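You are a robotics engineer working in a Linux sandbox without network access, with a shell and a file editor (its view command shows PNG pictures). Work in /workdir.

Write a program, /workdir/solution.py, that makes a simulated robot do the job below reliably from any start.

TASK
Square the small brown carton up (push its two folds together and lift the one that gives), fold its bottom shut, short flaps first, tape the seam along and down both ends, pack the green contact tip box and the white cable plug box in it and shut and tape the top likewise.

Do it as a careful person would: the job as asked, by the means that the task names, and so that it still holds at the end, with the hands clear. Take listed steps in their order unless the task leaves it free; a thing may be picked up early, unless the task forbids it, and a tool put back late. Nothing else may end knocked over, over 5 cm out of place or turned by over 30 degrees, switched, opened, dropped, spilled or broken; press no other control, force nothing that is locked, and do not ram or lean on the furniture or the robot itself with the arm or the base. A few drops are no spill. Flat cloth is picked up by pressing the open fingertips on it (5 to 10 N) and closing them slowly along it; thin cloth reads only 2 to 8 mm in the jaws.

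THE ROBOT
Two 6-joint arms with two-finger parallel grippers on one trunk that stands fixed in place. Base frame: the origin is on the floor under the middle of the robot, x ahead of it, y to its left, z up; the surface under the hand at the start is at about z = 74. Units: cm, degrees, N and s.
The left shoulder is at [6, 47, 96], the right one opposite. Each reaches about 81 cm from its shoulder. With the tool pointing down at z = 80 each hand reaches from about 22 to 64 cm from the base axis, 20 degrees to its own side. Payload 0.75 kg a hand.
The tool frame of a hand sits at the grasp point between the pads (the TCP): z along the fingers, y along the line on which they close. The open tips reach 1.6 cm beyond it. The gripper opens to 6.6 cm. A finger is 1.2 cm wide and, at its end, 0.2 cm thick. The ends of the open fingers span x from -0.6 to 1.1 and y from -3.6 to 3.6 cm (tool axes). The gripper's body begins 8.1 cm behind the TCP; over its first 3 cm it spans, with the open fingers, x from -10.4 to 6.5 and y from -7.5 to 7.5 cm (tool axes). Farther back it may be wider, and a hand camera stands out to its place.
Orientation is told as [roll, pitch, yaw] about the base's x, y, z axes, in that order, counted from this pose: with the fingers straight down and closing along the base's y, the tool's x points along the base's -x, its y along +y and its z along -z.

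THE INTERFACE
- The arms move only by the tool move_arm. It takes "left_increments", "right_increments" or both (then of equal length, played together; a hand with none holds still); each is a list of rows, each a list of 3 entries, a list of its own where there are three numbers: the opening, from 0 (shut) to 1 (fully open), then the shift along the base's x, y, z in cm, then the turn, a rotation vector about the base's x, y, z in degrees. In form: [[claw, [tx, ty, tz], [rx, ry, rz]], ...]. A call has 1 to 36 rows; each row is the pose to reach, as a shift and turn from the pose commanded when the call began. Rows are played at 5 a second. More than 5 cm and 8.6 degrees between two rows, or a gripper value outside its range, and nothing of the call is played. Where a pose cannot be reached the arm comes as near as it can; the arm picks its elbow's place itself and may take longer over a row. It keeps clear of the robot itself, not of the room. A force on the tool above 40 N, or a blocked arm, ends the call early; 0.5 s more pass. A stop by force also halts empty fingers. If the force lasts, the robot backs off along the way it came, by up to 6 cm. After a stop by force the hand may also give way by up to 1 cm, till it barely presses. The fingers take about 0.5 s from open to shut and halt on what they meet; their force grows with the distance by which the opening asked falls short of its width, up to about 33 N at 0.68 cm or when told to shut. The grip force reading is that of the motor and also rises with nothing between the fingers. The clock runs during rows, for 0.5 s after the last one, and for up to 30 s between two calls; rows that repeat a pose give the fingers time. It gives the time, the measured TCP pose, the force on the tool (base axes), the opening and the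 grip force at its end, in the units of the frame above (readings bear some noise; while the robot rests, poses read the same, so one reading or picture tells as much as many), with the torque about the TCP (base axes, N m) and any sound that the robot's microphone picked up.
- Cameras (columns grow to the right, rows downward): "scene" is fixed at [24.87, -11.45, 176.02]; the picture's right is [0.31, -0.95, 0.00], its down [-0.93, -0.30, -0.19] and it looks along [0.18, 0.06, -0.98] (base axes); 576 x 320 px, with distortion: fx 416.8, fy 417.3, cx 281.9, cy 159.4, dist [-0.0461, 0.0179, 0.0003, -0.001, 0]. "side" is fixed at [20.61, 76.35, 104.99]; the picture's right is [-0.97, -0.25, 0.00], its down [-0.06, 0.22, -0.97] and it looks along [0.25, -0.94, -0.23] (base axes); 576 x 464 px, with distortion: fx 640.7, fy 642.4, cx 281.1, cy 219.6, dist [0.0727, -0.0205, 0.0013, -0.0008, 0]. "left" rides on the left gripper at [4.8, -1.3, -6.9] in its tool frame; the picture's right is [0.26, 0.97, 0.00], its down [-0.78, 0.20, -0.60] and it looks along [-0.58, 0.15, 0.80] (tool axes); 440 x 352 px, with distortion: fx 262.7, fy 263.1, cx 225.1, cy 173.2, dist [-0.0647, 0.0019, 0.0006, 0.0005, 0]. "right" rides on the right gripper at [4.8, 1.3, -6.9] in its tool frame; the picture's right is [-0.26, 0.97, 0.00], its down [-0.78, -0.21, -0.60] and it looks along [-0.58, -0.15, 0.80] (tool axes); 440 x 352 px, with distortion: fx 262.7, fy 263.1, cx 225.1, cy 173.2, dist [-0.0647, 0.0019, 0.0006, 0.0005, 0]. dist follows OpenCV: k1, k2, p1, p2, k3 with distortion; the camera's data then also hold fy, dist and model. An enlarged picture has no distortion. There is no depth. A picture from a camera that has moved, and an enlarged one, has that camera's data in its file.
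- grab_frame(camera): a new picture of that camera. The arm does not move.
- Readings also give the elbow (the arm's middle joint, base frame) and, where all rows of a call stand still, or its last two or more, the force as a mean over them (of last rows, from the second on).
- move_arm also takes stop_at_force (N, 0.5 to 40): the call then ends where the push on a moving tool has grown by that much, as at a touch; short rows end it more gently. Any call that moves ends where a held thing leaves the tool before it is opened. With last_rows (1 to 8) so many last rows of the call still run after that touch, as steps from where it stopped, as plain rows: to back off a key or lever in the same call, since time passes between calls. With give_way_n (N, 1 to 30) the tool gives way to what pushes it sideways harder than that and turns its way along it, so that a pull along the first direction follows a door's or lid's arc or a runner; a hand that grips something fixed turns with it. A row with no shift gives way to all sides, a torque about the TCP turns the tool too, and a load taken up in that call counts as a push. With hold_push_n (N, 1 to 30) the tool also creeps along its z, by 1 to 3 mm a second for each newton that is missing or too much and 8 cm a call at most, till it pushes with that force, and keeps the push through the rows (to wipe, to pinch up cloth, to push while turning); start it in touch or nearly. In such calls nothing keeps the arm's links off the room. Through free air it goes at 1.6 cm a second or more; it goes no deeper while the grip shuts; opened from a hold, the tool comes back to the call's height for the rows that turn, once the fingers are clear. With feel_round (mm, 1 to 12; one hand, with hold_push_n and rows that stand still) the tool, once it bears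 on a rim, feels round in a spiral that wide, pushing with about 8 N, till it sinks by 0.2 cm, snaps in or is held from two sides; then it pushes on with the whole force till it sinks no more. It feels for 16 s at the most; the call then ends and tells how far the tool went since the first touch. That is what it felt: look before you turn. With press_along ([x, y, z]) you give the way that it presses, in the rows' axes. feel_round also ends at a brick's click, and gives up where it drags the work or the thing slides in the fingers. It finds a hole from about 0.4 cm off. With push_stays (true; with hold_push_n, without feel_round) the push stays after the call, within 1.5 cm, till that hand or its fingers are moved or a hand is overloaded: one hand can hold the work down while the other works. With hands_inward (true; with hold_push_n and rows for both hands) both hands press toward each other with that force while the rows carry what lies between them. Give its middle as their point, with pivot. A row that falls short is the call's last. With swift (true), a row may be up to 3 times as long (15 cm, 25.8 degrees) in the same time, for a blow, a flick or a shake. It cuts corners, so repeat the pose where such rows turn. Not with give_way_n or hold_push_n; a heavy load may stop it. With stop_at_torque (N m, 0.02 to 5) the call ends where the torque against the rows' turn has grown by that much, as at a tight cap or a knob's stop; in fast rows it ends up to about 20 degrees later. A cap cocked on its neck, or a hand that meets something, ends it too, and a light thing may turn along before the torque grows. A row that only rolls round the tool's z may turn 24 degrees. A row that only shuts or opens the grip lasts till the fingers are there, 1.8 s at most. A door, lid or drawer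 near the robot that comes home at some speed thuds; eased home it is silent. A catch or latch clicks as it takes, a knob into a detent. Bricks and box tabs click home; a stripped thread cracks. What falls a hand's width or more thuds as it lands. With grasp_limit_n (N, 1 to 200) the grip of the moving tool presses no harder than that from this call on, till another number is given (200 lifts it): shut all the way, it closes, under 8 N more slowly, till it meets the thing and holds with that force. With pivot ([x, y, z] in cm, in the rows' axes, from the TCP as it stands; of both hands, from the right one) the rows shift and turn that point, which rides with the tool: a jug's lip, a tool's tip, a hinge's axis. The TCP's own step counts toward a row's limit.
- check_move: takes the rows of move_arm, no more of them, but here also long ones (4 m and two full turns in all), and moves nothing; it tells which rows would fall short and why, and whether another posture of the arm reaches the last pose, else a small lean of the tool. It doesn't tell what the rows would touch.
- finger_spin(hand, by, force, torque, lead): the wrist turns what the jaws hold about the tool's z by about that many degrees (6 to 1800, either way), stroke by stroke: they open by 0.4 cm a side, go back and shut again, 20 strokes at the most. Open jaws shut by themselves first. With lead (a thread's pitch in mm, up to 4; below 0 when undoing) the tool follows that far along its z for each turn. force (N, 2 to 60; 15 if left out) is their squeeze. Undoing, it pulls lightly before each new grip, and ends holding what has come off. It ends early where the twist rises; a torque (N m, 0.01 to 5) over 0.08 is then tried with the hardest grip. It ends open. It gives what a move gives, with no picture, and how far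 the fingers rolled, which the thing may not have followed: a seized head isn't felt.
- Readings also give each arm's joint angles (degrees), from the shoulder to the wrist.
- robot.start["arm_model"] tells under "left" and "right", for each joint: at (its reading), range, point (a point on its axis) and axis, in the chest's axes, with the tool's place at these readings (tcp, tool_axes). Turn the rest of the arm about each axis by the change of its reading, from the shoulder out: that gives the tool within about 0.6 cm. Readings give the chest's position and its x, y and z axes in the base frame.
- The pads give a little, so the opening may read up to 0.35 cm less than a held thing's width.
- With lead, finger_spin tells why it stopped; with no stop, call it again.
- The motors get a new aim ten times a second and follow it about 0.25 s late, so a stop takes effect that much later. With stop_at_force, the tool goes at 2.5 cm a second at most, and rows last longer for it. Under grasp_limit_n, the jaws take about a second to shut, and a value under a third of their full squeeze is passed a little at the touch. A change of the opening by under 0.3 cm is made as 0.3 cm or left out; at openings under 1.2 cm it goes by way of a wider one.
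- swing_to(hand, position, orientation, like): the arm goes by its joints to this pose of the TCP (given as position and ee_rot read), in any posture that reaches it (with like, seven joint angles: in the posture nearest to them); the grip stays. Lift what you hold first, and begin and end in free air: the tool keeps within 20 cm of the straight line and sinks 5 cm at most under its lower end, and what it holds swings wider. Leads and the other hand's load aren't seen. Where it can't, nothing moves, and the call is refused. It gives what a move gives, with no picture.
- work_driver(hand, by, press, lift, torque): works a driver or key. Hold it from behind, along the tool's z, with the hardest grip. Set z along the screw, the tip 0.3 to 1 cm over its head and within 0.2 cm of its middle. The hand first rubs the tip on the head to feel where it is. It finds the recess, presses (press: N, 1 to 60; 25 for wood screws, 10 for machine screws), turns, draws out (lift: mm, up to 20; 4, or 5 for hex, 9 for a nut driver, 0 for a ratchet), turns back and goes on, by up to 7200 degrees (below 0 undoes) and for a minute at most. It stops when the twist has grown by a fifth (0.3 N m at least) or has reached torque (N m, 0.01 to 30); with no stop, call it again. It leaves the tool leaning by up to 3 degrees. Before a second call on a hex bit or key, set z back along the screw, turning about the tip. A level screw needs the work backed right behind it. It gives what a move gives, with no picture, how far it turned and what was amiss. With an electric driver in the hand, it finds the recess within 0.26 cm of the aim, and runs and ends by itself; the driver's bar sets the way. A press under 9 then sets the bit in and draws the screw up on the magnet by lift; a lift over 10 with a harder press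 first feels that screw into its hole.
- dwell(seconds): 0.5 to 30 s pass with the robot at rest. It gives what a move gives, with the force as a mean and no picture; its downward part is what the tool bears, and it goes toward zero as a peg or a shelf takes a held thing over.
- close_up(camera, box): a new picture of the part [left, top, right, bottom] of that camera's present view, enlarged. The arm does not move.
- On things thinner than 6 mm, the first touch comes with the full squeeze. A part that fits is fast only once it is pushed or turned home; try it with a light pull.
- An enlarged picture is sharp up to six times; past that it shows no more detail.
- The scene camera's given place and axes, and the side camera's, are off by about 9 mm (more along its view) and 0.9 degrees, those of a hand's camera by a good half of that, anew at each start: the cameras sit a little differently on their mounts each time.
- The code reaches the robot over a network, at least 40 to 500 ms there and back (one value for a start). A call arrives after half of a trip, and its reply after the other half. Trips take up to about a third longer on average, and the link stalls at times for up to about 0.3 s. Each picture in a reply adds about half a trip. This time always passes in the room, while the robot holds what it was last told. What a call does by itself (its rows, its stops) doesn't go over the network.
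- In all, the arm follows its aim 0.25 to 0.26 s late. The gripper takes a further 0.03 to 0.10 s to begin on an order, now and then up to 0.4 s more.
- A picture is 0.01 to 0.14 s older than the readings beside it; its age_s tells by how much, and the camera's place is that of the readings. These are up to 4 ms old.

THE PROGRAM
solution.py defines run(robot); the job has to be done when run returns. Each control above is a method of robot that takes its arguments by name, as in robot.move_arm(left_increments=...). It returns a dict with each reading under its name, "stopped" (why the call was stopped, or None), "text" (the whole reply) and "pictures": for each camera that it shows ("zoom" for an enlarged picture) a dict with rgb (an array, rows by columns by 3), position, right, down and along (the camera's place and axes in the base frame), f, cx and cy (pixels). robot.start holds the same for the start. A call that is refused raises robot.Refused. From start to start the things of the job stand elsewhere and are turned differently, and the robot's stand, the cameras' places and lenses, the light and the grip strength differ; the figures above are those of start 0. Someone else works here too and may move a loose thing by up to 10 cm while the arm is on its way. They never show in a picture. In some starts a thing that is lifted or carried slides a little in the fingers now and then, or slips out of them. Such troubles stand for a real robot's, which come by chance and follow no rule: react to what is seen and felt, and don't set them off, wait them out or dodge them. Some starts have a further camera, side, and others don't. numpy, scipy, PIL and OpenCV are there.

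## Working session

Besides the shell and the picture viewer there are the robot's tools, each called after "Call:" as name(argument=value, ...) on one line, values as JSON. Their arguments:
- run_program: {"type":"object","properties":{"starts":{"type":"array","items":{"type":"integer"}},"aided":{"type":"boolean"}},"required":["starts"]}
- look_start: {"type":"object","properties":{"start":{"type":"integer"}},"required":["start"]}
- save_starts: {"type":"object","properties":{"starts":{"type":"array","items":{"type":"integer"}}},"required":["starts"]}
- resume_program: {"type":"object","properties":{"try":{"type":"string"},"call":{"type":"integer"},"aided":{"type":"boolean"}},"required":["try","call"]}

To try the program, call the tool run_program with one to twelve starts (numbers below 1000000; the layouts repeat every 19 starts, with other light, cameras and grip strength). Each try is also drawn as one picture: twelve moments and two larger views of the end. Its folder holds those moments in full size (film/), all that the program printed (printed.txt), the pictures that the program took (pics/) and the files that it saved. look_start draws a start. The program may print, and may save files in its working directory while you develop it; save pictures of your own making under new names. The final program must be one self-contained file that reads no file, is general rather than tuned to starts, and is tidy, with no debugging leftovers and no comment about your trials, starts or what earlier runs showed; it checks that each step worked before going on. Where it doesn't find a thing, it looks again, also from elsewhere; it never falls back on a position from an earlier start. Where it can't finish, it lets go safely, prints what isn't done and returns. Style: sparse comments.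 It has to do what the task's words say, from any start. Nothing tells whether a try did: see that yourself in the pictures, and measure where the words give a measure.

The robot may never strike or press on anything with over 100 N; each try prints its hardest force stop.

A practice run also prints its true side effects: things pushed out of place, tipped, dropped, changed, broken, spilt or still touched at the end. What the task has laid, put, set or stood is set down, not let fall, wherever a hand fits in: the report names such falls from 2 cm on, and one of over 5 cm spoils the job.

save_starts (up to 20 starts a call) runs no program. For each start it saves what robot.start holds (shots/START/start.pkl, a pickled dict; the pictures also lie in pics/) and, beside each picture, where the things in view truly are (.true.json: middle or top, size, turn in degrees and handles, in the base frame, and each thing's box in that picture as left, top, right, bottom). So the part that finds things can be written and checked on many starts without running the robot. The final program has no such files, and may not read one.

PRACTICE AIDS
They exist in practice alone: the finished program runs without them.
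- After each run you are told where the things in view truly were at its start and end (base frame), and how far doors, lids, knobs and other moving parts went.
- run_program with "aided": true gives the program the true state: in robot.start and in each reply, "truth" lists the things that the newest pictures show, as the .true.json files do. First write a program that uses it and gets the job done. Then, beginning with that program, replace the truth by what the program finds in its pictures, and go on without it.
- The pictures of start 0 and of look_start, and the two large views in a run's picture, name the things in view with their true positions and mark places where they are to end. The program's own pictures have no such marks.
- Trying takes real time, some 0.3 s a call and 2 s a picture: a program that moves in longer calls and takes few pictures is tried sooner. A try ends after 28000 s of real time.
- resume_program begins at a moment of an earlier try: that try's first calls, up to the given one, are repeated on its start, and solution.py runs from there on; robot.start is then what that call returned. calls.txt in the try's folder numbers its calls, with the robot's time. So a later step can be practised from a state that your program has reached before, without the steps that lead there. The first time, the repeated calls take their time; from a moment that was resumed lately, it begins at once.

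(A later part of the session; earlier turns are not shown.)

```bash
cd /workdir && cat src/a_geom.py src/b_arm.py
```

```text
"""Erect a flat carton, shut and tape its bottom, pack two boxes in it, shut and tape its top.

Units are cm, degrees and N, in the robot's base frame.
"""
import re
from collections import namedtuple
from contextlib import suppress
from copy import copy
from functools import cached_property

import cv2
import numpy as np
from scipy.optimize import least_squares, minimize
from scipy.spatial.transform import Rotation

X, Y, Z = np.eye(3)
DOWN = np.diag([-1.0, 1.0, -1.0])
TABLE = 74.0
PLATFORM_FRONT, PLATFORM_TOP = 18.0, 83.3
TIP, OPEN = 1.6, 6.6
BOARD = 0.35

Pose = namedtuple("Pose", "p R opening q", defaults=[None, None])


class Trouble(Exception):
    """A step did not work."""


class Slipped(Trouble):
    """What a hand held has left it."""


def vec(*values):
    return np.array(values, float)


def unit(v):
    return np.asarray(v, float) / np.linalg.norm(v)


def sin(angle):
    return np.sin(np.radians(angle))


def cos(angle):
    return np.cos(np.radians(angle))


def wrap(angle, period=360):
    return (angle + period / 2) % period - period / 2


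def heading(angle):
    return vec(cos(angle), sin(angle), 0)


def bearing(v):
    return np.degrees(np.arctan2(v[1], v[0]))


def rot(axis, angle):
    return cv2.Rodrigues(unit(axis) * np.radians(angle))[0]


def from_rotvec(v):
    return cv2.Rodrigues(np.radians(np.asarray(v, float)))[0]


def to_rotvec(R):
    return np.degrees(Rotation.from_matrix(R).as_rotvec())


def aim(azimuth, lean, roll=0):
    """Fingers leaning from straight down toward azimuth; at roll 0 the bracket is on that side."""
    return rot(Z, azimuth) @ rot(Y, -lean) @ DOWN @ rot(Z, roll)


def by_tip(tip, R, opening=None):
    return Pose(tip - TIP * R[:, 2], R, opening)


def by_corner(corner, R, opening=None):
    """Pose with the lower corner of the leaning fingertips at a point."""
    return Pose(corner - R @ vec(1.1, 0, TIP), R, opening)


def shifted(pose, shift, opening=None):
    return Pose(pose.p + shift, pose.R, opening)


def backed(pose, distance, opening=None):
    return shifted(pose, -distance * pose.R[:, 2], opening)


def steps_between(a, b, speed, turn):
    most = max(np.linalg.norm(b.p - a.p) / speed, np.linalg.norm(to_rotvec(b.R @ a.R.T)) / turn)
    return max(1, int(np.ceil(most - 1e-6)))


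def between(a, b, steps):
    turn = to_rotvec(b.R @ a.R.T)
    return [Pose(a.p + (b.p - a.p) * t, from_rotvec(turn * t) @ a.R, b.opening)
            for t in np.arange(1, steps) / steps] + [b]


# ---------------------------------------------------------------- arms

LIMITS = vec([-175, 175], [-104, 70], [2, 162], [-175, 175], [-105, 126], [-175, 175])
UPPER_ARM, FOREARM, WRIST = vec(5.955, 0, 30), 30.0, 20.0
FLANGE = rot(Y, -90) @ DOWN
FRICTION = vec(0.25, 0.95, 0.62, 0.37, 0.42, 0.37)  # degrees that a moving joint trails by
COMPLIANCE = vec(0.31, 0.55, 0.3, 0.78, 0.5, 1.5)  # degrees per N m
SAG = (3.8 * Z, vec(0, 0, -12))
# Outline of the gripper in its tool frame: tips, rail, camera, bracket, motor.
OUTLINE = vec([0, 3.6, 1.6], [0, -3.6, 1.6], [0, 7.5, -8.5], [0, -7.5, -8.5], [0, 7.5, -11],
              [0, -7.5, -11], [6.5, 0, -7], [-10.4, 0, -8.5], [-10.4, 0, -13], [3, 0, -20], [-3, 0, -20])


def leeway(q):
    """How far joints are from their limits and from the straight wrist."""
    return min((q - LIMITS[:, 0]).min(), (LIMITS[:, 1] - q).min(), 1.5 * (abs(q[4]) - 6))


class Hand:
    """One arm. Poses and joints are the true ones; only `reading` and `command` are the motors'."""

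    def __init__(self, name, readings):
        self.name = name
        self.side = 1 if name == "right" else -1
        self.shoulder = vec(*readings["chest position"]) + readings["arm_model"][name]["point"][1]
        self.offsets, self.bias = np.zeros(6), np.zeros(6)
        self.opening = OPEN
        self.load, self.outline = None, OUTLINE
        self.read(readings)
        self.lose_command(self.reading)

    def read(self, readings):
        turn = Rotation.from_euler("xyz", readings[self.name + "_ee_rot"], degrees=True)
        self.reading = Pose(vec(*readings[self.name + "_position"]), turn.as_matrix() @ DOWN)
        self.motors = np.delete(vec(*readings[self.name + "_joint angles"]), 2)
        self.width = readings[self.name + "_grip_width"]

    @property
    def at(self):
        return self.pose_of(self.motors + self.offsets)

    def lose_command(self, guess):
        """The robot has set its commanded pose itself, somewhere near the guess."""
        self.command, self.in_step = guess, False
        self.restart()

    def restart(self):
        """Plan the next move from where the hand is, not from where it was meant to be."""
        self.goal, self.q = self.at, self.motors + self.offsets
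        asked = self.solve(self.command, self.motors)
        lag = 0 if asked is None else asked - self.motors - self.bias - self.give(self.q)
        self.lag = np.clip(lag / FRICTION, -1, 1)

    def chain(self, q):
        base = rot(Z, self.side * q[0])
        elbow = self.shoulder + base @ rot(Y, q[1]) @ UPPER_ARM
        forearm = base @ rot(Y, q[1] + q[2] - 90)
        wrist = elbow + FOREARM * forearm[:, 0]
        rolled = forearm @ rot(X, self.side * q[3])
        R = rolled @ rot(Y, q[4]) @ rot(X, self.side * q[5]) @ FLANGE
        axes = [self.side * Z, base[:, 1], base[:, 1], self.side * forearm[:, 0], rolled[:, 1], self.side * R[:, 2]]
        points = [self.shoulder, self.shoulder, elbow, wrist, wrist, wrist]
        return Pose(wrist + WRIST * R[:, 2], R), np.array(axes), np.array(points)

    def pose_of(self, q):
        return self.chain(q)[0]

    def stretch(self, pose):
        return np.linalg.norm(pose.p - WRIST * pose.R[:, 2] - self.shoulder)

    def off_platform(self, pose):
        points = pose.p + self.outline @ pose.R.T
        return np.maximum(points[:, 0] - PLATFORM_FRONT, points[:, 2] - PLATFORM_TOP).min()

    def postures(self, pose):
        """The joints for a pose, with the wrist bent one way and the other."""
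        d = pose.p - WRIST * pose.R[:, 2] - self.shoulder
        length, upper = np.linalg.norm(d), np.linalg.norm(UPPER_ARM)
        if length > upper + FOREARM - 0.05:
            return []
        rise = np.arctan2(d[2], np.hypot(d[0], d[1]))
        up = rise + np.arccos((upper ** 2 + length ** 2 - FOREARM ** 2) / (2 * upper * length))
        down = rise - np.arccos((FOREARM ** 2 + length ** 2 - upper ** 2) / (2 * FOREARM * length))
        q2 = 90 - np.degrees(up + np.arctan2(UPPER_ARM[0], UPPER_ARM[2]))
        q3 = 90 - np.degrees(down) - q2
        M = (rot(Z, bearing(d)) @ rot(Y, q2 + q3 - 90)).T @ pose.R @ FLANGE.T
        q5 = np.degrees(np.arccos(np.clip(M[0, 0], -1, 1)))
        q1, q4, q6 = self.side * vec(bearing(d), bearing([-M[2, 0], M[1, 0]]), bearing([M[0, 2], M[0, 1]]))
        return [vec(q1, q2, q3, q4, q5, q6), vec(q1, q2, q3, wrap(q4 + 180), -q5, wrap(q6 + 180))]

    def solve(self, pose, near):
        """The joints for a pose, with the wrist bent the same way as in `near`; None if it is too far."""
        options = self.postures(pose)
        return near + wrap(options[int(near[4] < 0)] - near) if options else None

    def plan(self, path):
        """The leeway that a path leaves, and the posture to begin it in."""
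        poses = [path[0]] + [p for a, b in zip(path, path[1:]) for p in between(a, b, steps_between(a, b, 3, 6))]
        reach = 8 * min(min(60.3 - self.stretch(pose), self.off_platform(pose) - 2.5) for pose in poses)
        if reach < 0:
            return reach, None
        options = []
        for first in self.postures(path[0]):
            worst, q = min(reach, 25), first
            for pose in poses:
                q = self.solve(pose, q)
                worst = min(worst, leeway(q))
            options.append((worst, first))
        return max(options, key=lambda option: min(option[0], 12) + 4 * (option[1][4] * self.q[4] > 0))

    def choose(self, paths, enough=10):
        """The first of the paths that suits the arm well, or else the one that suits it best."""
        best, best_margin = None, 0
        for path in paths:
            margin = self.plan(path)[0]
            if margin > enough:
                return path
            if margin > best_margin:
                best, best_margin = path, margin
        if best is None:
            raise Trouble(f"the {self.name} hand cannot reach its work")
        return best

    def lowest(self, pose):
        return pose.p[2] + (self.outline @ pose.R[2]).min()

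    def lift(self, q, floor):
        """Postures that go straight up, as far as reach and wrist allow, till the hand is above a height."""
        way, pose = [q], self.pose_of(q)
        while self.lowest(pose) < floor - 0.1:
            pose = shifted(pose, min(floor - self.lowest(pose), 3.5) * Z)
            while self.stretch(pose) > 60.2:
                pose = shifted(pose, unit((self.shoulder - pose.p + WRIST * pose.R[:, 2]) * vec(1, 1, 0)) / 4)
            q = self.solve(pose, way[-1])
            if leeway(q) < min(leeway(way[-1]), 9) or abs(q[3] - way[-1][3]) > 15:
                q[3:] = way[-1][3:]
            way.append(q)
            pose = self.pose_of(q)
        return way

    def route(self, q, floor, opening=None):
        """Up to the floor, over by the joints, and down to a posture."""
        up, down = self.lift(self.q, floor), self.lift(q, floor)[::-1]
        steps = int(np.abs((down[0] - up[-1]) * vec(1, 1, 1, 0.8, 0.8, 0.6)).max() / 3.5) + 1
        over = np.linspace(up[-1], down[0], steps + 1)[1:-1]
        for joints in over:
            while self.lowest(self.pose_of(joints)) < floor - 1:
                joints[1] -= 0.5
        return ([self.pose_of(joints)._replace(q=joints) for joints in up[1:]]
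                + [self.pose_of(joints)._replace(opening=opening, q=joints) for joints in (*over, *down, q, q)])

    def leg(self, target, steps):
        if target.q is None:
            return between(self.goal, target, steps)
        return [self.pose_of(q)._replace(opening=target.opening, q=q) for q in np.linspace(self.q, target.q, steps + 1)[1:]]

    def torques(self, q, force, point):
        pose, axes, points = self.chain(q)
        return (np.cross(pose.p + pose.R @ point - points, force) * axes).sum(axis=1) / 100

    def give(self, q, push=None):
        loads = [load for load in (SAG, self.load, push) if load is not None]
        return COMPLIANCE * sum(self.torques(q, *load) for load in loads)

    def advance(self, pose, push):
        """Take the pose as the goal; returns the command that allows for the joints' friction and give."""
        q = self.solve(pose, self.q) if pose.q is None else pose.q
        if q is None:
            raise Trouble(f"the {self.name} hand cannot reach {np.round(pose.p)}")
        self.lag = np.clip(self.lag + (q - self.q) / 0.12, -1, 1)
        self.goal, self.q = Pose(pose.p, pose.R), q
        if pose.opening is not None:
            self.opening = pose.opening
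        asked = q - self.offsets + self.bias + FRICTION * self.lag + self.give(q, push)
        return self.pose_of(asked)._replace(opening=self.opening)


class Arms:
    def __init__(self, robot):
        self.robot = robot
        self.left, self.right = Hand("left", robot.start), Hand("right", robot.start)
        self.heard = ""

    def call(self, control, **arguments):
        reply = getattr(self.robot, control)(**arguments)
        self.left.read(reply)
        self.right.read(reply)
        self.heard += " ".join(line for line in reply["text"].splitlines() if line.startswith("heard"))
        return reply

    def rows_for(self, paths, speed, turn, push):
        """Commands for each hand, and for each row the number of the pose that it leads to."""
        rows, numbers = {hand: [hand.command] for hand in paths}, []
        for number in range(max(map(len, paths.values()))):
            targets = {hand: path[min(number, len(path) - 1)] for hand, path in paths.items()}
            steps = max(steps_between(hand.goal, target, speed, turn) for hand, target in targets.items())
            legs = {hand: hand.leg(target, steps) for hand, target in targets.items()}
            for step in range(steps):
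                commands = {hand: hand.advance(leg[step], push.get(hand)) for hand, leg in legs.items()}
                parts = max(steps_between(rows[hand][-1], row, 4.8, 8.3) for hand, row in commands.items())
                for hand, row in commands.items():
                    rows[hand] += between(rows[hand][-1], row, parts)
                numbers += [number] * parts
        return {hand: row[1:] for hand, row in rows.items()}, numbers

    def play(self, rows):
        """One call. If it is cut short harmlessly, returns its last row and whether that row is done with."""
        before = {hand: (hand.reading, hand.width) for hand in (self.left, self.right)}
        reply = self.call("move_arm", **{hand.name + "_increments": [
            [row.opening / OPEN, (row.p - hand.command.p).tolist(), to_rotvec(row.R @ hand.command.R.T).tolist()]
            for row in rows[hand]] for hand in rows})
        short = re.search(r"(\w+) hand out of reach.*?row (\d+).*?short by ([\d.]+)", reply["text"])
        if reply["stopped"]:
            for hand, (reading, _) in before.items():
                hand.lose_command(hand.reading if hand in rows else reading)
            if "left the tool" not in reply["stopped"]:
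                raise Trouble("the arm was stopped: " + reply["stopped"])
            if any(hand.opening == 0 and hand.width < width - 0.12 for hand, (_, width) in before.items()):
                raise Slipped("a thing slipped out of the fingers")
            return int((re.findall(r"row (\d+)", reply["stopped"]) or [1])[0]) - 1, False
        last = int(short[2]) - 1 if short else -1
        for hand in rows:
            hand.command = rows[hand][last]
            if short:
                hand.lose_command(hand.command if hand.name != short[1] or float(short[3]) < 1 else hand.reading)
        return (last, True) if short else None

    def move(self, paths, speed=2.5, turn=5.5, push=None):
        """Lead hands through their lists of poses in step, allowing for the forces that they are to push with."""
        paths = {hand: [path] if isinstance(path, Pose) else path for hand, path in paths.items()}
        for _ in range(8):
            rows, numbers = self.rows_for(paths, speed, turn, push or {})
            for first in range(0, len(numbers), 36):
                cut = self.play({hand: rows[hand][first:first + 36] for hand in paths})
                if cut:
                    break
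            else:
                return
            done = numbers[first + cut[0]] + cut[1]
            if done > numbers[-1]:
                return
            paths = {hand: path[min(done, len(path) - 1):] for hand, path in paths.items()}
        raise Trouble("the arm cannot follow its path")

    def press(self, poses, push=None, speed=1.2):
        self.move({hand: [pose] * 2 for hand, pose in poses.items()}, speed, push=push)

    def settle(self, *hands, within=0.2):
        """Work off what the hands miss their goals by. For free air only."""
        for _ in range(2):
            off = [hand for hand in hands if np.linalg.norm(hand.at.p - hand.goal.p) > within]
            if not off:
                return
            for hand in off:
                miss = np.clip(hand.q - hand.motors - hand.offsets, -1.5, 1.5)
                hand.bias, hand.q = hand.bias + miss, hand.q - miss
            self.move({hand: [hand.goal] * 2 for hand in off})

    def grip(self, hand, opening):
        self.move({hand: [hand.goal._replace(opening=opening)] * 4})
        return hand.width

    def swing(self, hand, q):
        """Go by the robot's own joint move, after which the commanded pose is known exactly."""
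        pose = hand.pose_of(q - hand.offsets + hand.give(q))
        angles = Rotation.from_matrix(pose.R @ DOWN.T).as_euler("xyz", degrees=True)
        reply = self.call("swing_to", hand=hand.name, position=pose.p.tolist(), orientation=angles.tolist(),
                          like=np.insert(q - hand.offsets, 2, 0).tolist())
        if reply["stopped"]:
            hand.lose_command(hand.reading)
        else:
            hand.command, hand.in_step = pose, True
            hand.restart()

    def flip_wrist(self, hand, q, floor):
        """Plain moves do not get through the straight wrist, so swing through it, high up at the robot's side."""
        straight = vec(0, -30, 100, (hand.q[3] + q[3]) / 2, 14 * np.sign(hand.q[4]), (hand.q[5] + q[5]) / 2)
        self.move({hand: hand.route(straight, floor)}, 4, 7.5)
        self.swing(hand, straight * vec(1, 1, 1, 1, -1, 1))

    def travel(self, paths, floor):
        """Bring hands to the beginning of their paths, in postures that suit all of the path."""
        routes = {}
        for hand, path in paths.items():
            path = [path] if isinstance(path, Pose) else path
            if np.abs(hand.motors + hand.offsets - hand.q).max() > 20:
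                hand.restart()
            q = hand.plan(path)[1]
            if q is None:
                raise Trouble(f"the {hand.name} hand cannot reach {np.round(path[0].p)}")
            if q[4] * hand.q[4] < 0:
                self.flip_wrist(hand, q, floor)
            routes[hand], hand.bias = hand.route(q, floor, path[0].opening), np.zeros(6)
        self.move(routes, 4, 7.5)
        for hand, route in routes.items():
            if not hand.in_step:
                with suppress(self.robot.Refused):
                    self.swing(hand, route[-1].q)
```

```bash
cd /workdir && cat src/c_eye.py
```

```text
# ---------------------------------------------------------------- seeing

PER_CM = 3
MAP = np.dstack(np.meshgrid(np.arange(10, 85, 1 / PER_CM), np.arange(-95, 55, 1 / PER_CM), 0, indexing="ij"))


def block(x, y, z):
    return vec(*[(i, j, k) for i in x for j in y for k in z])


def drum(radius, z):
    return vec(*[radius * heading(angle) + k * Z for angle in range(0, 360, 15) for k in z])


def footprint(solids, border=0.0, origin=MAP[0, 0], shape=MAP.shape[:2]):
    """Mask on the map of convex solids seen from above."""
    mask = np.zeros(shape, np.uint8)
    for corners in solids:
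        pixels = (corners - origin)[:, 1::-1] * PER_CM * 16
        cv2.fillConvexPoly(mask, cv2.convexHull(pixels.astype(np.int32)), 1, shift=4)
    return cv2.distanceTransform(1 - mask, cv2.DIST_L2, 3) <= border * PER_CM


def stencil(solids, border=0.0):
    """Footprint about the origin, to be slid over the map."""
    reach = int(np.linalg.norm(np.vstack(solids)[:, :2], axis=1).max() + border + 1)
    return footprint(solids, border, vec(-reach, -reach, 0), (2 * reach * PER_CM + 1,) * 2)


def share(mask, shape):
    """For each place on the map, how much of the stencil the mask covers."""
    return cv2.filter2D(mask.astype(np.float32), -1, (shape / shape.sum()).astype(np.float32), borderType=cv2.BORDER_CONSTANT)


class View:
    """A picture and the place of the camera that took it."""

    def __init__(self, picture):
        self.rgb = picture["rgb"]
        self.axes = np.column_stack([picture[k] for k in ("right", "down", "along")])
        self.position = vec(*picture["position"])
        self.focal = vec(picture["f"], picture.get("fy") or picture["f"])
        self.middle = vec(picture["cx"], picture["cy"])
        self.bend = np.zeros(5) if picture.get("dist") is None else vec(*picture["dist"])
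        self.size = self.rgb.shape[1::-1]

    @cached_property
    def colours(self):
        return Colours(self.rgb)

    def moved(self, R, position):
        view = copy(self)
        view.axes, view.position = R @ self.axes, position
        return view

    def slopes_of(self, points):
        local = (points - self.position) @ self.axes
        return local[..., :2] / np.maximum(local[..., 2:], 1)

    def slopes_at(self, pixels):
        flat = (pixels - self.middle) / self.focal
        return cv2.undistortPoints(flat.reshape(-1, 1, 2), np.eye(3), self.bend).reshape(flat.shape)

    def project(self, points):
        flat = self.slopes_of(points)
        r2 = np.minimum((flat ** 2).sum(axis=-1, keepdims=True), 2)
        return self.middle + self.focal * flat * (1 + self.bend[0] * r2 + self.bend[1] * r2 ** 2)

    def scale(self, point):
        return self.focal[0] / max((point - self.position) @ self.axes[:, 2], 1)

    def from_above(self, height):
        """Colours of the picture, laid out on the map at this height."""
        return Colours(sample(self.rgb, self.project(MAP + height * Z)))

    def fill(self, solids):
        """Mask of convex solids, each given by its corners."""
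        mask = np.zeros(self.size[::-1], np.uint8)
        for corners in solids:
            cv2.fillConvexPoly(mask, cv2.convexHull((self.project(corners) * 16).astype(np.int32)), 1, shift=4)
        return mask > 0

    def match(self, solids, rays):
        """For each ray, the two corners (numbered through all solids) of the outline's nearest side."""
        gaps, ends, first = [], [], 0
        for corners in solids:
            seen = self.slopes_of(corners)
            hull = cv2.convexHull(seen.astype(np.float32), returnPoints=False)[:, 0]
            sides = np.column_stack([hull, np.roll(hull, -1)])
            normals = (seen[sides[:, 1]] - seen[hull])[:, ::-1] * vec(1, -1)
            outside = (rays @ normals.T - (seen[hull] * normals).sum(axis=1)) / np.linalg.norm(normals, axis=1)
            gaps.append(outside.max(axis=1))
            ends.append(first + sides[outside.argmax(axis=1)])
            first += len(corners)
        return np.array(ends)[np.argmin(gaps, axis=0), np.arange(len(rays))]

    def misses(self, solids, rays, ends):
        """How far the rays pass outside their sides of the outline, in units of what can be expected."""
        corners = np.vstack(solids)
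        a, b = self.slopes_of(corners)[ends.T]
        normals = (b - a)[:, ::-1] * vec(1, -1)
        depth = np.linalg.norm(corners[ends].mean(axis=1) - self.position, axis=1)
        return ((rays - a) * normals).sum(axis=1) / np.linalg.norm(normals, axis=1) / np.hypot(0.6 / self.focal[0], 0.08 / depth)

    def rim(self, colour, solids, slack):
        """Rays to where a thing of that colour, near these solids, borders on the table."""
        scale = self.scale(solids[0].mean(axis=0))
        core, middle = self.fill(solids), self.project(np.vstack(solids).mean(axis=0))
        near = cv2.distanceTransform((~core).astype(np.uint8), cv2.DIST_L2, 3) < slack * scale
        parts = [part for part in blobs(closed(getattr(self.colours, colour) & near, 5))
                 if (part & core).sum() > 0.1 * part.sum() > 0.6 * scale ** 2]
        steps = np.linspace(-4, 4, 17)
        found = [np.zeros((0, 2))]
        for part in parts:
            line = max(cv2.findContours(part.astype(np.uint8), cv2.RETR_EXTERNAL, cv2.CHAIN_APPROX_NONE)[0], key=len)
            line = line[:, 0].astype(float)
            out = (np.roll(line, -4, axis=0) - np.roll(line, 4, axis=0))[:, ::-1] * vec(-1, 1)
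            out /= np.linalg.norm(out, axis=1, keepdims=True) + 1e-9
            across = line[:, None] + steps[:, None] * out[:, None]
            hues = sample(self.colours.hue, across)
            contrast = np.median(self.colours.hue[part], axis=0) - hues[:, -1]
            share = np.einsum("nsc,nc->ns", hues - hues[:, -1:], contrast) / ((contrast ** 2).sum(axis=1)[:, None] + 1e-9)
            crossing = np.clip(2 * np.maximum.accumulate(share[:, ::-1], axis=1) - 0.5, 0, 1).sum(axis=1) / 2
            on_table = sample(self.colours.blue.astype(np.float32), across[:, -1:])[:, 0] > 0.9
            outer = ((line - middle) * out).sum(axis=1) > 0
            found.append((line + (crossing - 4.25)[:, None] * out)[on_table & outer & (crossing > 1) & (crossing < 7.5)])
        found = np.vstack(found)
        return self.slopes_at(found[::max(4, int(1.5 * scale))]) if len(found) > 15 else np.zeros((0, 2))


def sample(image, pixels):
    return cv2.remap(image, pixels.astype(np.float32), None, cv2.INTER_LINEAR)


class Colours:
    """Masks of the colours, with the light balanced on the blue table top."""

    def __init__(self, rgb):
        smooth = cv2.GaussianBlur(rgb.astype(np.float32), (0, 0), 0.8)
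        r, g, b = cv2.split(smooth)
        table = smooth[(b > 1.35 * r + 8) & (b > 1.1 * g) & (b < 1.6 * g)]
        if len(table) > 1000:
            smooth *= np.float32([89, 120, 156]) / np.median(table, axis=0)
            r, g, b = cv2.split(smooth)
        warmth = (r - b) / (r + b + 20)
        redness = (r - g) / (r + g + 20)
        self.hue = smooth / (r + g + b + 10)[..., None]
        self.light = np.maximum(np.maximum(r, g), b)
        self.green = (g - np.maximum(r, b)) / (g + 20) > 0.08
        self.blue = (warmth < -0.13) & (b > g) & (b > 55)
        self.red = (redness > 0.18) & (g - b < 0.22 * (r - g))
        self.orange = (warmth > 0.37) & (redness > 0.1) & ~self.red
        self.fiery = self.red | self.orange
        self.brown = (warmth > 0.13) & (warmth < 0.4) & (redness > 0.03) & (r > 55) & ~self.red
        self.white = (np.abs(warmth) < 0.1) & (self.light > 150) & ~self.green


def blobs(mask, clean=3):
    """Masks of the connected parts, largest first."""
    mask = cv2.morphologyEx(mask.astype(np.uint8), cv2.MORPH_OPEN, np.ones((clean, clean), np.uint8))
    _, labels, stats, _ = cv2.connectedComponentsWithStats(mask)
    return [labels == 1 + i for i in np.argsort(-stats[1:, cv2.CC_STAT_AREA])[:20]]


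def closed(mask, size):
    disc = cv2.getStructuringElement(cv2.MORPH_ELLIPSE, (size, size))
    return cv2.morphologyEx(mask.astype(np.uint8), cv2.MORPH_CLOSE, disc) > 0


def on_table(place, height=0.0):
    return vec(place[0], place[1], TABLE + height)


class Thing:
    """Something made of convex solids. Its place is x, y and yaw, then any angles that its shape has."""

    def __init__(self, name, colour, *solids):
        self.name, self.colour, self.solids = name, colour, solids
        self.size = np.ptp(np.vstack(solids), axis=0)

    def shape(self):
        return self.solids

    def at(self, place):
        return [corners @ rot(Z, place[2]).T + on_table(place) for corners in self.shape(*place[3:])]


def turned(corners, axis, angle, about):
    return (corners - about) @ rot(axis, angle).T + about


class Sleeve(Thing):
    """The carton lying on a long wall, from flat to square; its place is the middle of that wall."""

    def shape(self, angle=2):
        bottom, right, left, top, near_fold, far_fold = self.solids
        shift = 17 * vec(cos(angle) - cos(2), 0, sin(angle) - sin(2))
        return (bottom, turned(right, -Y, angle - 2, vec(12.15, 0, BOARD)), turned(left, -Y, angle - 2, vec(-11.95, 0, BOARD)),
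                top + shift, near_fold, far_fold + shift)


class Carton(Thing):
    """The standing carton; x runs along it to the robot's right, y across it away from the robot."""

    def shape(self, skew, far, near, short):
        top = self.size[2] * Z
        long_flap, short_flap = block((-11.85, 11.85), (8.5, 8.85), (0, 8.5)), block((12, 12.35), (-8.3, 8.3), (0, 8.3))
        flaps = [turned(long_flap, X, far, 8.5 * Y), turned(long_flap, X, near, 8.5 * Y) * vec(1, -1, 1),
                 turned(short_flap, -Y, short, 12 * X), turned(short_flap, -Y, short, 12 * X) * vec(-1, 1, 1)]
        shear = np.eye(3) + sin(skew) * np.outer(Y, X)
        return [self.solids[0] @ shear] + [(flap + top) @ shear for flap in flaps]


def panel(x, half, z):
    return vec(*[(i, j, h + k) for i, h in zip(x, z) for j in (-half, half) for k in (0, BOARD)])


FLAT = Sleeve("flat carton", "brown",
              panel((-11.65, 12), 13.65, (0, 0)), panel((12.3, 28.7), 13.37, (0, 0.6)),
              panel((-11.7, 4.7), 13.37, (0.3, 0.95)), panel((5, 28.92), 13.73, (0.95, 1)),
              block((-12.07, 0), (-5, 5), (0, 0.67)), block((17, 29.32), (-5, 5), (0.6, 1.35)))
UPTURNED = Carton("carton", "brown", block((-12.35, 12.35), (-8.85, 8.85), (0, 18.65)))
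UPRIGHT = Carton("carton", "brown", block((-12.35, 12.35), (-8.85, 8.85), (0, 10.7)))
GREEN_BOX = Thing("green contact tip box", "green", block((-4.96, 4.96), (-2.48, 2.48), (0, 3.48)))
WHITE_BOX = Thing("white cable plug box", "white", block((-6.27, 6.27), (-2.79, 2.79), (0, 4.5)))
GUN = Thing("tape gun", "fiery", drum(5.3, (0.5, 5.3)), block((-18.4, -5.6), (-3.9, -1.7), (1.2, 4.6)))


def fit_outlines(scene, start, spread, colours, slack):
    """Settings for which the outlines of the solids lie on the rims seen.

    scene(settings) gives a list of views and, for each colour, a list of solids.
    Returns the settings, how unsure each is, and the share of the rims that fit.
    """
    def misses(x):
        views, models = scene(x)
        return np.concatenate([(x - start) / spread] + [views[i].misses(models[k], rays, ends[i, k]) for (i, k), rays in rims.items()])

    def weighed(x):
        found = misses(x)
        found[len(x):] *= np.sqrt(1 / (1 + (found[len(x):] / width) ** 2))
        return found

    x, rims = start, {}
    for width in (12, 6, 3, 2, 2):
        views, models = scene(x)
        if width in (12, 3):
            rims = {(i, k): view.rim(colour, model, slack if width == 12 else 1.5)
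                    for i, view in enumerate(views) for k, (colour, model) in enumerate(zip(colours, models))}
            rims = {key: rays for key, rays in rims.items() if len(rays)}
        ends = {(i, k): views[i].match(models[k], rays) for (i, k), rays in rims.items()}
        fit = least_squares(weighed, x, max_nfev=8)
        x = fit.x
    fitting = np.abs(misses(x)[len(x):]) < 3
    return x, np.sqrt(np.diag(np.linalg.inv(fit.jac.T @ fit.jac))), fitting.sum() / (len(fitting) + 1)


def spot(view, thing, yaws, shoulder, near=None):
    """Rough place of a thing, where a patch of its colour and shape lies on the table."""
    angles = () if near is None else near[3:]
    height = np.vstack(thing.shape(*angles))[:, 2].max()
    colours = view.from_above(TABLE + max(0.6 * height, height - 2))
    inside = getattr(colours, thing.colour)
    if isinstance(thing, Carton):
        inside = footprint([MAP[part] for part in blobs(closed(inside, 9), 1)])
    best, top = None, 0.55
    for yaw in yaws if not isinstance(thing, Carton) else near[2] + vec(*yaws):
        solids = thing.at((0, 0, yaw, *angles))
        around = stencil(solids, 2.5)
        core = np.pad(stencil(solids), (len(around) - len(stencil(solids))) // 2)
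        score = share(inside, core) + share(0.4 * colours.blue - 0.6 * inside, around & ~core)
        score[np.linalg.norm(MAP[..., :2] - shoulder[:2], axis=2) > 85] = 0
        if near is not None:
            score[np.linalg.norm(MAP[..., :2] - near[:2], axis=2) > 16] = 0
        if score.max() > top:
            best, top = vec(*MAP.reshape(-1, 3)[score.argmax()][:2], yaw, *angles), score.max()
    return best


class Eyes:
    """The cameras, placed where they truly are."""

    def __init__(self, arms):
        self.arms = arms
        self.corrections = {name: np.zeros(6) for name in ("left", "right", "scene")}
        self.overhead = "scene", View(arms.robot.start["pictures"]["scene"]), None

    def shoot(self, camera, box=None):
        """A view as the robot reports it, with the joints of the arm that carries the camera."""
        if box is None:
            picture = self.arms.robot.grab_frame(camera=camera)["pictures"][camera]
        else:
            picture = self.arms.robot.close_up(camera=camera, box=box)["pictures"]["zoom"]
        view, hand = View(picture), getattr(self.arms, camera, None)
        if hand is None:
            return camera, view, None
        tool = hand.reading
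        return camera, view.moved(tool.R.T, (view.position - tool.p) @ tool.R), hand.motors

    def place(self, shot):
        camera, view, motors = shot
        correction = self.corrections[camera]
        view = view.moved(from_rotvec(correction[:3]), view.position + correction[3:])
        if motors is None:
            return view
        hand = getattr(self.arms, camera)
        tool = hand.pose_of(motors + hand.offsets)
        return view.moved(tool.R, tool.p + tool.R @ view.position)

    def view(self, camera):
        return self.place(self.shoot(camera))

    def shoot_round(self, solids, border=5.0):
        """An enlarged overhead picture of these solids."""
        whole, corners = self.place(self.overhead), np.vstack(solids)
        pixels = whole.project(corners)
        border *= whole.scale(corners.mean(axis=0))
        low = np.clip(pixels.min(axis=0) - border, 0, vec(*whole.size) - 30)
        high = np.clip(pixels.max(axis=0) + border, low + 30, whole.size)
        return self.shoot("scene", [int(v) for v in (*low, *high)])

    def locate(self, thing, guess, views):
        """Exact place of a thing that lies near the guess, or None."""
        spread = vec(3, 3, 12, 12, 12, 12, 12)[:len(guess)]
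        place, unsure, fitting = fit_outlines(lambda x: (views, [thing.at(x)]), guess, spread, [thing.colour], 3)
        return place if fitting > 0.7 and unsure[:2].max() < 0.2 and unsure[2] < 1.5 else None

    def calibrate(self, shots, places):
        """Find the joint offsets and camera mounts that explain all outlines of the things at once."""
        def scene(x):
            self.arms.left.offsets, self.arms.right.offsets = x[:6], x[6:12]
            self.corrections = dict(zip(self.corrections, x[12:30].reshape(3, 6)))
            return [self.place(shot) for shot in shots], [thing.at(p) for thing, p in zip(places, x[30:].reshape(-1, 3))]

        spread = np.concatenate([[0.3, 0.25, 0.25, 1, 0.75, 1] * 2, [0.15, 0.15, 0.15, 0.12, 0.12, 0.2] * 2,
                                 [0.25, 0.25, 0.25, 0.25, 0.25, 0.45], [10] * 3 * len(places)])
        x, unsure, fitting = fit_outlines(scene, np.concatenate([np.zeros(30), *places.values()]), spread,
                                          [thing.colour for thing in places], 5)
        scene(x)
        places.update(zip(places, x[30:].reshape(-1, 3)))
        return fitting > 0.93 and unsure[[0, 1, 2, 3, 4, 6, 7, 8, 9, 10]].max() < 0.2
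```

```bash
cd /workdir && cat src/d_job.py
```

```text
# ---------------------------------------------------------------- the job

TRIES = 6
BOXES = (WHITE_BOX, GREEN_BOX)
YAWS = {FLAT: range(-130, -49, 4), GREEN_BOX: range(-90, 90, 9), WHITE_BOX: range(-90, 90, 9), GUN: range(-60, 61, 6),
        UPTURNED: range(-40, 41, 5), UPRIGHT: range(-40, 41, 5)}
# Angle of a short flap, and how far from its crease it is pushed.
SHORT_STROKE = ((20, 5.5), (50, 5.3), (75, 4.6), (95, 4.2), (115, 4.7), (132, 5.8))
# The finger that folds the far flap: across the carton, and up from its rim.
LONG_STROKE = ((6.2, 11), (6.2, 5.5), (5.2, 3.5), (3.7, 1.3), (3.3, 0.3), (3.3, 0.3))
# The tool and the roller in the gun's own frame. Leaning so, the gripper's bracket soon stops the gun's droop.
GUN_HOLD, ROLLER = Pose(vec(-8, -2.8, 2.1), aim(0, 38, 180)), vec(10.35, -6.1, 3)
# The roller's way: along the carton, up from its rim, and the gun's forward lean.
TO_WALL = ((19, -4, 8), (15.5, -4.5, 8))
UP_WALL = ((13.5, -4.5, 8), (13.5, -2.7, 8), (13.5, -0.9, 8))
OVER_EDGE = ((13.9, 2.3, 10), (11.2, 2.5, 14))
RIGHT_HALF = tuple((along, 1.6, 16) for along in range(11, 2, -2))
LEFT_HALF = tuple((along, 1.6, max(18, 5 - 4.3 * along)) for along in range(1, -12, -2))
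ROUND_EDGE = ((-14.2, 1.4, 56), (-14.2, -0.6, 56))
DOWN_WALL = ((-13.5, -0.6, 56), (-13.5, -2.3, 56), (-13.5, -4.1, 56))
CUT = ((-19, -3.5, 48), (-21, 5, 30))
# Hand-camera views for calibration: azimuth from the arm's own, lean, roll, distance.
SURVEY = {"left": [(-60, 55, -120, 34), (-50, 45, 165, 34), (-20, 35, -75, 34), (0, 15, -60, 28), (50, 25, 0, 34), (20, 55, -135, 34)],
          "right": [(-90, 45, -135, 34), (-30, 50, -120, 34), (-60, 0, -150, 28), (90, 45, 120, 34), (30, 55, 165, 34), (10, 40, -150, 28)]}


def looking(point, R, distance):
    """Pose from which the hand's camera sees the point between the open fingers."""
    return Pose(point - R @ (distance * vec(-0.42, 0, 0.9) + vec(4.8, 0, -6.9)), R, OPEN)


class Job:
    def __init__(self, robot):
        self.arms = Arms(robot)
        self.eyes = Eyes(self.arms)
        self.left, self.right = self.arms.left, self.arms.right
        self.places = {}
        self.floor = 95
        self.idle = [self.left, self.right]
        self.carton = FLAT

    # ------------------------------------------------------------ looking about

    def rest(self, *hands):
        self.arms.travel({hand: Pose(vec(24, -55 * hand.side, 110), aim(0, 10), OPEN) for hand in hands}, self.floor)

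    def search(self, thing):
        """Find a thing anywhere on the table: from overhead, then with the hands' cameras."""
        last = self.places.get(thing)
        hints = [last]
        if last is not None and not isinstance(thing, Carton):
            hints += [vec(*last[:3], angle) for angle in (88, 55, 25, 2)] if thing is FLAT else [None]
        hand, view = self.left if thing in BOXES else self.right, self.eyes.view("scene")
        for ahead, aside in ((42, 0), (45, 20), (42, -15), (45, 40), (None, None)):
            for hint in hints:
                guess = spot(view, thing, YAWS[thing], hand.shoulder, hint)
                if guess is not None:
                    place = self.eyes.locate(thing, guess, [view, self.eyes.place(self.eyes.shoot_round(thing.at(guess)))])
                    if place is not None:
                        return place
            if ahead is None:
                raise Trouble(f"cannot find the {thing.name}")
            point = vec(ahead, hand.shoulder[1] + aside * hand.side, TABLE)
            self.arms.travel({hand: looking(point, aim(bearing(point - hand.shoulder), 10), 46)}, self.floor)
            view = self.eyes.view(hand.name)

    def glance(self, thing, *hands):
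        """Bring a thing's place up to date without moving. False if it is not seen near its last place."""
        views = [self.eyes.view(hand.name) for hand in hands]
        place = self.eyes.locate(thing, self.places[thing], views) if views and thing is not self.carton else None
        if place is None:
            views.append(self.eyes.place(self.eyes.shoot_round(thing.at(self.places[thing]))))
            place = self.eyes.locate(thing, self.places[thing], views)
        if place is not None:
            self.places[thing] = place
        return place is not None

    def find(self, thing):
        self.rest(*self.idle)
        self.places[thing] = self.search(thing)

    def look(self, thing, *hands):
        if not self.glance(thing, *hands):
            self.find(thing)

    def approach(self, thing, plan):
        """Bring hands to the start of the paths that plan() gives, with the thing still where they expect it."""
        trusted, paths = False, plan()
        for _ in range(5):
            self.arms.travel(paths, self.floor)
            seen = self.glance(thing, *paths)
            if not seen and not trusted:
                self.find(thing)
            last, paths = paths, plan()
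            stayed = all(steps_between(last[hand][0], paths[hand][0], 1.8, 6) == 1 for hand in paths)
            if stayed and (seen or trusted):
                return paths
            trusted = stayed
        raise Trouble(f"the {thing.name} does not stay in place")

    def survey(self):
        self.rest(self.left, self.right)
        for _ in range(3):
            self.places = {thing: self.search(thing) for thing in (FLAT, *BOXES)}
            if self.calibrate():
                break
        else:
            raise Trouble("the hands' cameras do not agree with the overhead one")
        self.places[FLAT] = vec(*self.places[FLAT], 2)
        self.places[GUN] = self.search(GUN)
        self.rest(self.left, self.right)
        self.lay_out()

    def calibrate(self):
        shots = [self.eyes.shoot_round(thing.at(place)) for thing, place in self.places.items()]
        flat, along = on_table(self.places[FLAT]), heading(self.places[FLAT][2])
        middles = {self.left: (flat - 12 * along + sum(on_table(self.places[box]) for box in BOXES)) / 3,
                   self.right: flat + 8.5 * along}
        for hand, middle in middles.items():
            for azimuth, lean, roll, distance in SURVEY[hand.name]:
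                R = aim(bearing(middle - hand.shoulder) + hand.side * azimuth, lean, hand.side * roll)
                pose = looking(middle, R, distance)
                pose = shifted(pose, max(88 - hand.lowest(pose), 0) * Z)
                for _ in range(8):
                    excess = hand.stretch(pose) - np.clip(hand.stretch(pose), 22, 59.5)
                    pose = shifted(pose, 2 * np.sign(excess) * heading(bearing(hand.shoulder - middle)))
                if hand.plan([pose])[0] > 3:
                    self.arms.travel({hand: pose}, 88)
                    shots.append(self.eyes.shoot(hand.name))
            self.rest(hand)
        agreed = self.eyes.calibrate(shots, self.places)
        self.left.restart()
        self.right.restart()
        return agreed

    def lay_out(self):
        """Choose where on the table each stage of the work is done."""
        view = self.eyes.view("scene")
        colours = view.from_above(TABLE)
        taken = view.fill([solid for thing in (FLAT, *BOXES) for solid in thing.at(self.places[thing])])
        covered = cv2.dilate(sample(taken.astype(np.uint8), view.project(MAP + TABLE * Z)), np.ones((7, 7), np.uint8)) > 0
        top = blobs(closed(colours.blue | covered, 7), 7)[0]
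        middle = top[:, (MAP[0, :, 1] > -45) & (MAP[0, :, 1] < 25)]
        self.edge = np.percentile(MAP[middle.argmax(axis=0), 0, 0][middle.any(axis=0)], 30)
        self.free = (top | colours.white) & (MAP[..., 0] > self.edge + 1) & (MAP[..., 0] < max(self.edge + 34, 59))

        x = max(44, self.edge + 12)
        gun_side = np.vstack(GUN.at(self.places[GUN]))[:, 1].max()
        in_reach = self.left.shoulder[1] - 5.6 - np.sqrt(57 ** 2 - (x - self.left.shoulder[0]) ** 2)
        self.flat_place = vec(x, max(gun_side + 48, in_reach) - 12, -90)
        x = max(39, self.edge + 11)
        self.work_place = vec(x, -15, -68)
        self.tape_place = vec(x, 0.35 * (x - 39) - 16, -48)
        self.pack_place = vec(x, self.left.shoulder[1] - np.sqrt(60 ** 2 - (x - self.left.shoulder[0]) ** 2), -80)

    # ------------------------------------------------------------ moving things about

    def carried(self, thing, pose, target):
        """Where a pose on a thing gets to when the thing goes to the target place."""
        place = self.places[thing]
        turn = rot(Z, target[2] - place[2])
        return Pose(on_table(target) + turn @ (pose.p - on_table(place)), turn @ pose.R)

    def drag(self, hand, thing, plan, opening):
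        """Press the fingertips on a thing and slide it; plan() gives the point to press and the places to pass."""
        def paths():
            point, places = plan()
            touches = (by_tip(point, aim(bearing(point - hand.shoulder), *slant))
                       for slant in ((0, 0), (10, 0), (20, 90), (27, 90))[:2 if opening else 4])
            return {hand: hand.choose([shifted(touch, 5 * Z, opening), touch, *(self.carried(thing, touch, place) for place in places)]
                                      for touch in touches)}

        _, touch, *way = self.approach(thing, paths)[hand]
        end = plan()[1][-1]
        self.arms.move({hand: shifted(touch, Z)})
        self.arms.move({hand: touch}, 0.5, push={hand: (-7 * Z, TIP * Z)})
        for pose in way:
            self.arms.move({hand: pose}, 1.5, push={hand: (3 * unit(pose.p - hand.goal.p) - 7 * Z, TIP * Z)})
        probe("drag")
        self.arms.move({hand: [shifted(way[-1], up * Z) for up in (0, 6)]})
        self.places[thing][:3] = end
        self.look(thing)

    def box_grips(self, box, place, leans):
        return [Pose(on_table(place, box.size[2] - 0.9), aim(yaw, lean), OPEN) for lean in leans
                for yaw in sorted((place[2], place[2] + 180), key=lambda yaw: abs(wrap(yaw + 35)))]

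    def off_carton(self, pose):
        """How far the gripper keeps from the sides of the upright carton."""
        if self.carton is not UPRIGHT:
            return np.inf
        points = (pose.p + OUTLINE @ pose.R.T - on_table(self.places[UPRIGHT])) @ rot(Z, self.places[UPRIGHT][2])
        return (np.abs(points) - UPRIGHT.size / 2)[:, :2].max(axis=1).min()

    def pick_box(self, box, leans):
        """Take a box by its long sides and lift it; returns how the fingers lean."""
        hand = self.left

        def paths():
            grips = sorted(self.box_grips(box, self.places[box], leans), key=lambda grip: -min(self.off_carton(grip), 1))
            return [[shifted(grip, 8 * Z), grip] for grip in grips]

        def nearer():
            top, axis = on_table(self.places[box], box.size[2]), heading(self.places[box][2])
            shift = 6 * heading(bearing(hand.shoulder - top))
            return top + np.sign(axis @ shift) * (box.size[0] / 2 - 2) * axis, [self.places[box] + shift]

        for _ in range(6):
            if max(hand.plan(path)[0] for path in paths()) < 4:
                self.drag(hand, box, nearer, 0)
                continue
            grip = self.approach(box, lambda: {hand: hand.choose(paths())})[hand][1]
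            self.arms.move({hand: shifted(grip, 3 * Z)})
            self.arms.settle(hand)
            self.arms.move({hand: grip}, 1.0)
            if hand.at.p[2] - grip.p[2] < 0.8 and abs(self.arms.grip(hand, 0) - box.size[1]) < 0.5:
                hand.load = (2 * Z, np.zeros(3))
                hand.outline = np.vstack([OUTLINE, (box.at(self.places[box])[0] - grip.p) @ grip.R])
                self.arms.move({hand: shifted(grip, 8 * Z)})
                probe(f"lifted {hand.width}")
                return np.degrees(np.arccos(min(-grip.R[2, 2], 1)))
            self.arms.grip(hand, OPEN)
            self.arms.move({hand: shifted(grip, 8 * Z)})
        raise Trouble(f"cannot take hold of the {box.name}")

    def rooms_for(self, box):
        """Places where a box is out of the way and easy to pack from, the nearest first."""
        flat = np.vstack(FLAT.at(self.places[FLAT]) + FLAT.at(self.flat_place))
        squaring = Thing("", "", block((-18, 30), (-14, 14), (0,)), block((-29, 0), (-4.5, 4.5), (0,))).at(self.flat_place)
        carton = UPRIGHT.at((*self.pack_place, 0, 0, 0, 0))
        others = [other.at(self.places[other])[0] for other in BOXES if other is not box]
        blocked = ~self.free | footprint([flat, *squaring, drum(17, (0,)) + on_table(self.work_place), *carton, *others], 1.0)
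        tall = footprint(carton, 2.0) | (MAP[..., 0] < PLATFORM_FRONT + 3)
        x, y, yaw = self.places[box]
        moves = np.hypot(MAP[..., 0] - x, MAP[..., 1] - y)
        length, width = box.size[:2] / 2
        options = []
        for turned in (yaw, *range(-90, 90, 15)):
            grip = self.box_grips(box, (0, 0, turned), [20])[0]
            reach = np.linalg.norm(MAP + grip.p - WRIST * grip.R[:, 2] - self.left.shoulder, axis=2)
            needs = Thing("", "", box.solids[0], block((-2, 2), (-width - 1.7, width + 1.7), (0,))).at((0, 0, turned))
            cost = moves + abs(wrap(turned - yaw, 180)) / 20 + 100 * (reach > 58) + 400 * (MAP[..., 1] > 42)
            cost += 400 * share(blocked, stencil(needs, 0.4)) + 200 * share(tall, stencil([grip.p + OUTLINE[:8] @ grip.R.T]))
            options.append((cost.min(), vec(*MAP.reshape(-1, 3)[cost.argmin()][:2], turned)))
        options.sort(key=lambda option: option[0])
        return [room for cost, room in options if cost < options[0][0] + 20]

    def set_box_down(self, box, lean):
        hand = self.left
        above, down = hand.choose([shifted(grip, 6 * Z), shifted(grip, -0.2 * Z)]
                                  for room in self.rooms_for(box) for grip in self.box_grips(box, room, [lean]))
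        self.arms.travel({hand: [above, down]}, 82)
        self.arms.press({hand: down._replace(opening=0)}, speed=1.0)
        hand.load, hand.outline = None, OUTLINE
        self.arms.grip(hand, OPEN)
        self.arms.move({hand: above})
        self.places[box] = vec(*down.p[:2], bearing(down.R[:, 1]) - 90)
        self.look(box, hand)

    def clear_boxes(self):
        for _ in range(3):
            for box in sorted(BOXES, key=lambda box: -self.places[box][1]):
                miss = self.rooms_for(box)[0] - self.places[box]
                if np.linalg.norm(miss[:2]) > 1.5 or abs(wrap(miss[2], 180)) > 20:
                    self.set_box_down(box, self.pick_box(box, (0, 15, 25, 35, 42)))
        self.rest(self.left)

    # ------------------------------------------------------------ squaring up

    def slide_flat(self):
        def plan():
            """A flat only turns under the fingertips while it slides, so a short way is made longer."""
            start, end = self.places[FLAT][:3], self.flat_place
            first, last = (on_table(place, 1.1) + 9.5 * heading(place[2]) for place in (start, end))
            lacking = np.clip(abs(end[2] - start[2]) - np.linalg.norm(last - first), 0, 10)
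            return first, [(start + end) / 2 - lacking / 2 * X, end]

        for ease in (1, 1, 1, 1.5, 2, 2.5):
            if (np.abs(self.places[FLAT][:3] - self.flat_place) < ease * vec(1.8, 1.5, 5)).all():
                return
            self.drag(self.right, FLAT, plan, OPEN)
        raise Trouble("cannot slide the flat carton into place")

    def at_near_fold(self, angle, back=0.0, up=0.0):
        """The left fingertips stand on the table against the lower layer, and lean away as the wall rises."""
        x, y, yaw = self.places[FLAT][:3]
        lean = np.interp(angle, (35, 80), (13, 50))
        corner = on_table((x, y), up + 1.2 * sin(lean)) - (12.07 + back) * heading(yaw)
        return Pose(corner - aim(yaw, lean) @ vec(-0.6, 0, TIP), aim(yaw, lean), 4.0)

    def far_fold(self, angle):
        x, y, yaw = self.places[FLAT][:3]
        return on_table((x, y), 0.7 + 17 * sin(angle)) + (12.4 + 17 * cos(angle)) * heading(yaw)

    def over_far_fold(self, angle, back=0.0, up=0.0):
        """The right fingers overhang the fold, so that they push its upper layer."""
        yaw = self.places[FLAT][2]
        R = aim(yaw + 180, np.interp(angle, (10, 60), (-14, -22)))
        return Pose(self.far_fold(angle) + back * heading(yaw) + (up + 0.3 - angle / 150) * Z - R @ vec(-0.6, 0, 0.8), R, 5.0)

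    def round_far_fold(self, angle, back=0.0, up=0.0):
        """One right finger lies behind the fold; the other comes to bear on the top wall."""
        yaw = self.places[FLAT][2]
        R = aim(yaw + 180, 38, 90)
        depth, opening = (np.interp(angle, (35, 80), ends) for ends in ((1.3, 2.2), (6, 3.6)))
        tip = self.far_fold(angle) - depth * (Z + heading(yaw) / np.tan(np.radians(max(angle, 52))))
        return Pose(tip + back * heading(yaw) + up * Z + R @ vec(0, opening / 2 * np.sign(R[2, 1]), -TIP), R, opening)

    def squeeze(self, angle, far_pose):
        """Push the two folds together. Returns how far the right hand got beyond its goal."""
        along = heading(self.places[FLAT][2])
        force = np.interp(angle, (30, 50, 90), (12, 9, 5))
        down = np.interp(angle, (0, 75, 92), (0, 4, 11))
        push = {self.left: (0.7 * force * along - 4 * Z, TIP * Z), self.right: (-force * along - down * Z, TIP * Z)}
        self.arms.press({self.left: self.at_near_fold(angle), self.right: far_pose}, push)
        probe(f"{angle:.0f} {F()}", True)
        return (far_pose.p - self.right.at.p) @ along

    def raise_walls(self, far_hand, angles):
        """Lift the far fold while squeezing. Returns the angle reached."""
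        reached = self.places[FLAT][3]
        for angle in angles:
            if self.squeeze(angle, far_hand(angle)) < -1.7:
                break
            reached = angle
        return reached

    def set_stop(self, angle):
        """Stand the left fingertips just short of the near fold; the carton will slide up to them."""
        self.arms.move({self.left: self.at_near_fold(angle, 0.8, 1)})
        self.arms.settle(self.left)
        self.places[FLAT][:2] -= 0.8 * heading(self.places[FLAT][2])[:2]
        self.arms.move({self.left: [self.at_near_fold(angle)] * 2}, 0.5, push={self.left: (-4 * Z, TIP * Z)})

    def break_open(self):
        left, right, near, far = self.left, self.right, self.at_near_fold, self.over_far_fold
        self.slide_flat()
        self.approach(FLAT, lambda: {left: [near(0, 2, 5), near(0), near(80)], right: [far(0, 3, 5), far(0), far(80)]})
        self.arms.move({right: far(0, 1.2, 1)})
        self.arms.settle(right)
        self.arms.move({right: far(0, 1.2)}, 0.6)
        self.set_stop(0)
        slack = 0
        for _ in range(3):
            beyond = self.squeeze(2, far(2, -slack))
            if beyond < 0.3:
                break
            slack += beyond
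        reached = self.raise_walls(lambda angle: far(angle, -slack), (8, 18, 32, 55, 74))
        rest = max(2, reached - 55)
        self.arms.move({right: [far(angle, 0.3 - slack) for angle in np.linspace(reached, rest, 4)] + [far(rest, 4, 1), far(rest, 6, 6)]}, 1.2)
        self.arms.move({left: [near(reached, 1, 0.5), near(reached, 4, 6)]})
        self.places[FLAT] = vec(*self.places[FLAT][:3], rest)

    def bend_over(self):
        """Take the walls well past square, as far as they go; the creases spring back to square."""
        left, right, near, far = self.left, self.right, self.at_near_fold, self.round_far_fold

        def paths():
            angle = self.places[FLAT][3]
            return {left: [near(angle, 4, 5), near(angle), near(90)], right: [far(angle, 4, 5), far(angle), far(90), far(138)]}

        self.approach(FLAT, paths)
        angle = self.places[FLAT][3]
        self.set_stop(angle)
        self.arms.move({right: [far(angle, 3), far(angle)]}, 1.2)
        if self.raise_walls(far, np.linspace(angle + 5, 97, 5)) > 90:
            self.arms.move({left: [near(90, 4, 2), near(90, 17, 5)]})
            for angle, force in ((107, 10), (120, 7), (130, 6), (138, 8)):
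                self.arms.press({right: far(angle)}, {right: (-force * Z, TIP * Z)})
                probe("over" + F(), True)
            for angle in (120, 100, 90):
                self.arms.press({right: far(angle, 0.5, 0.6)})
            self.places[FLAT][3] = 88
        self.arms.press({left: backed(left.goal, 3), right: backed(right.goal, 8, OPEN)})

    def square_up(self):
        for _ in range(TRIES):
            if self.places[FLAT][3] < 10:
                self.break_open()
            else:
                self.bend_over()
            probe("free", True)
            self.look(FLAT, self.right)
            if self.places[FLAT][3] > 84:
                return
        raise Trouble("cannot square the carton up")
```

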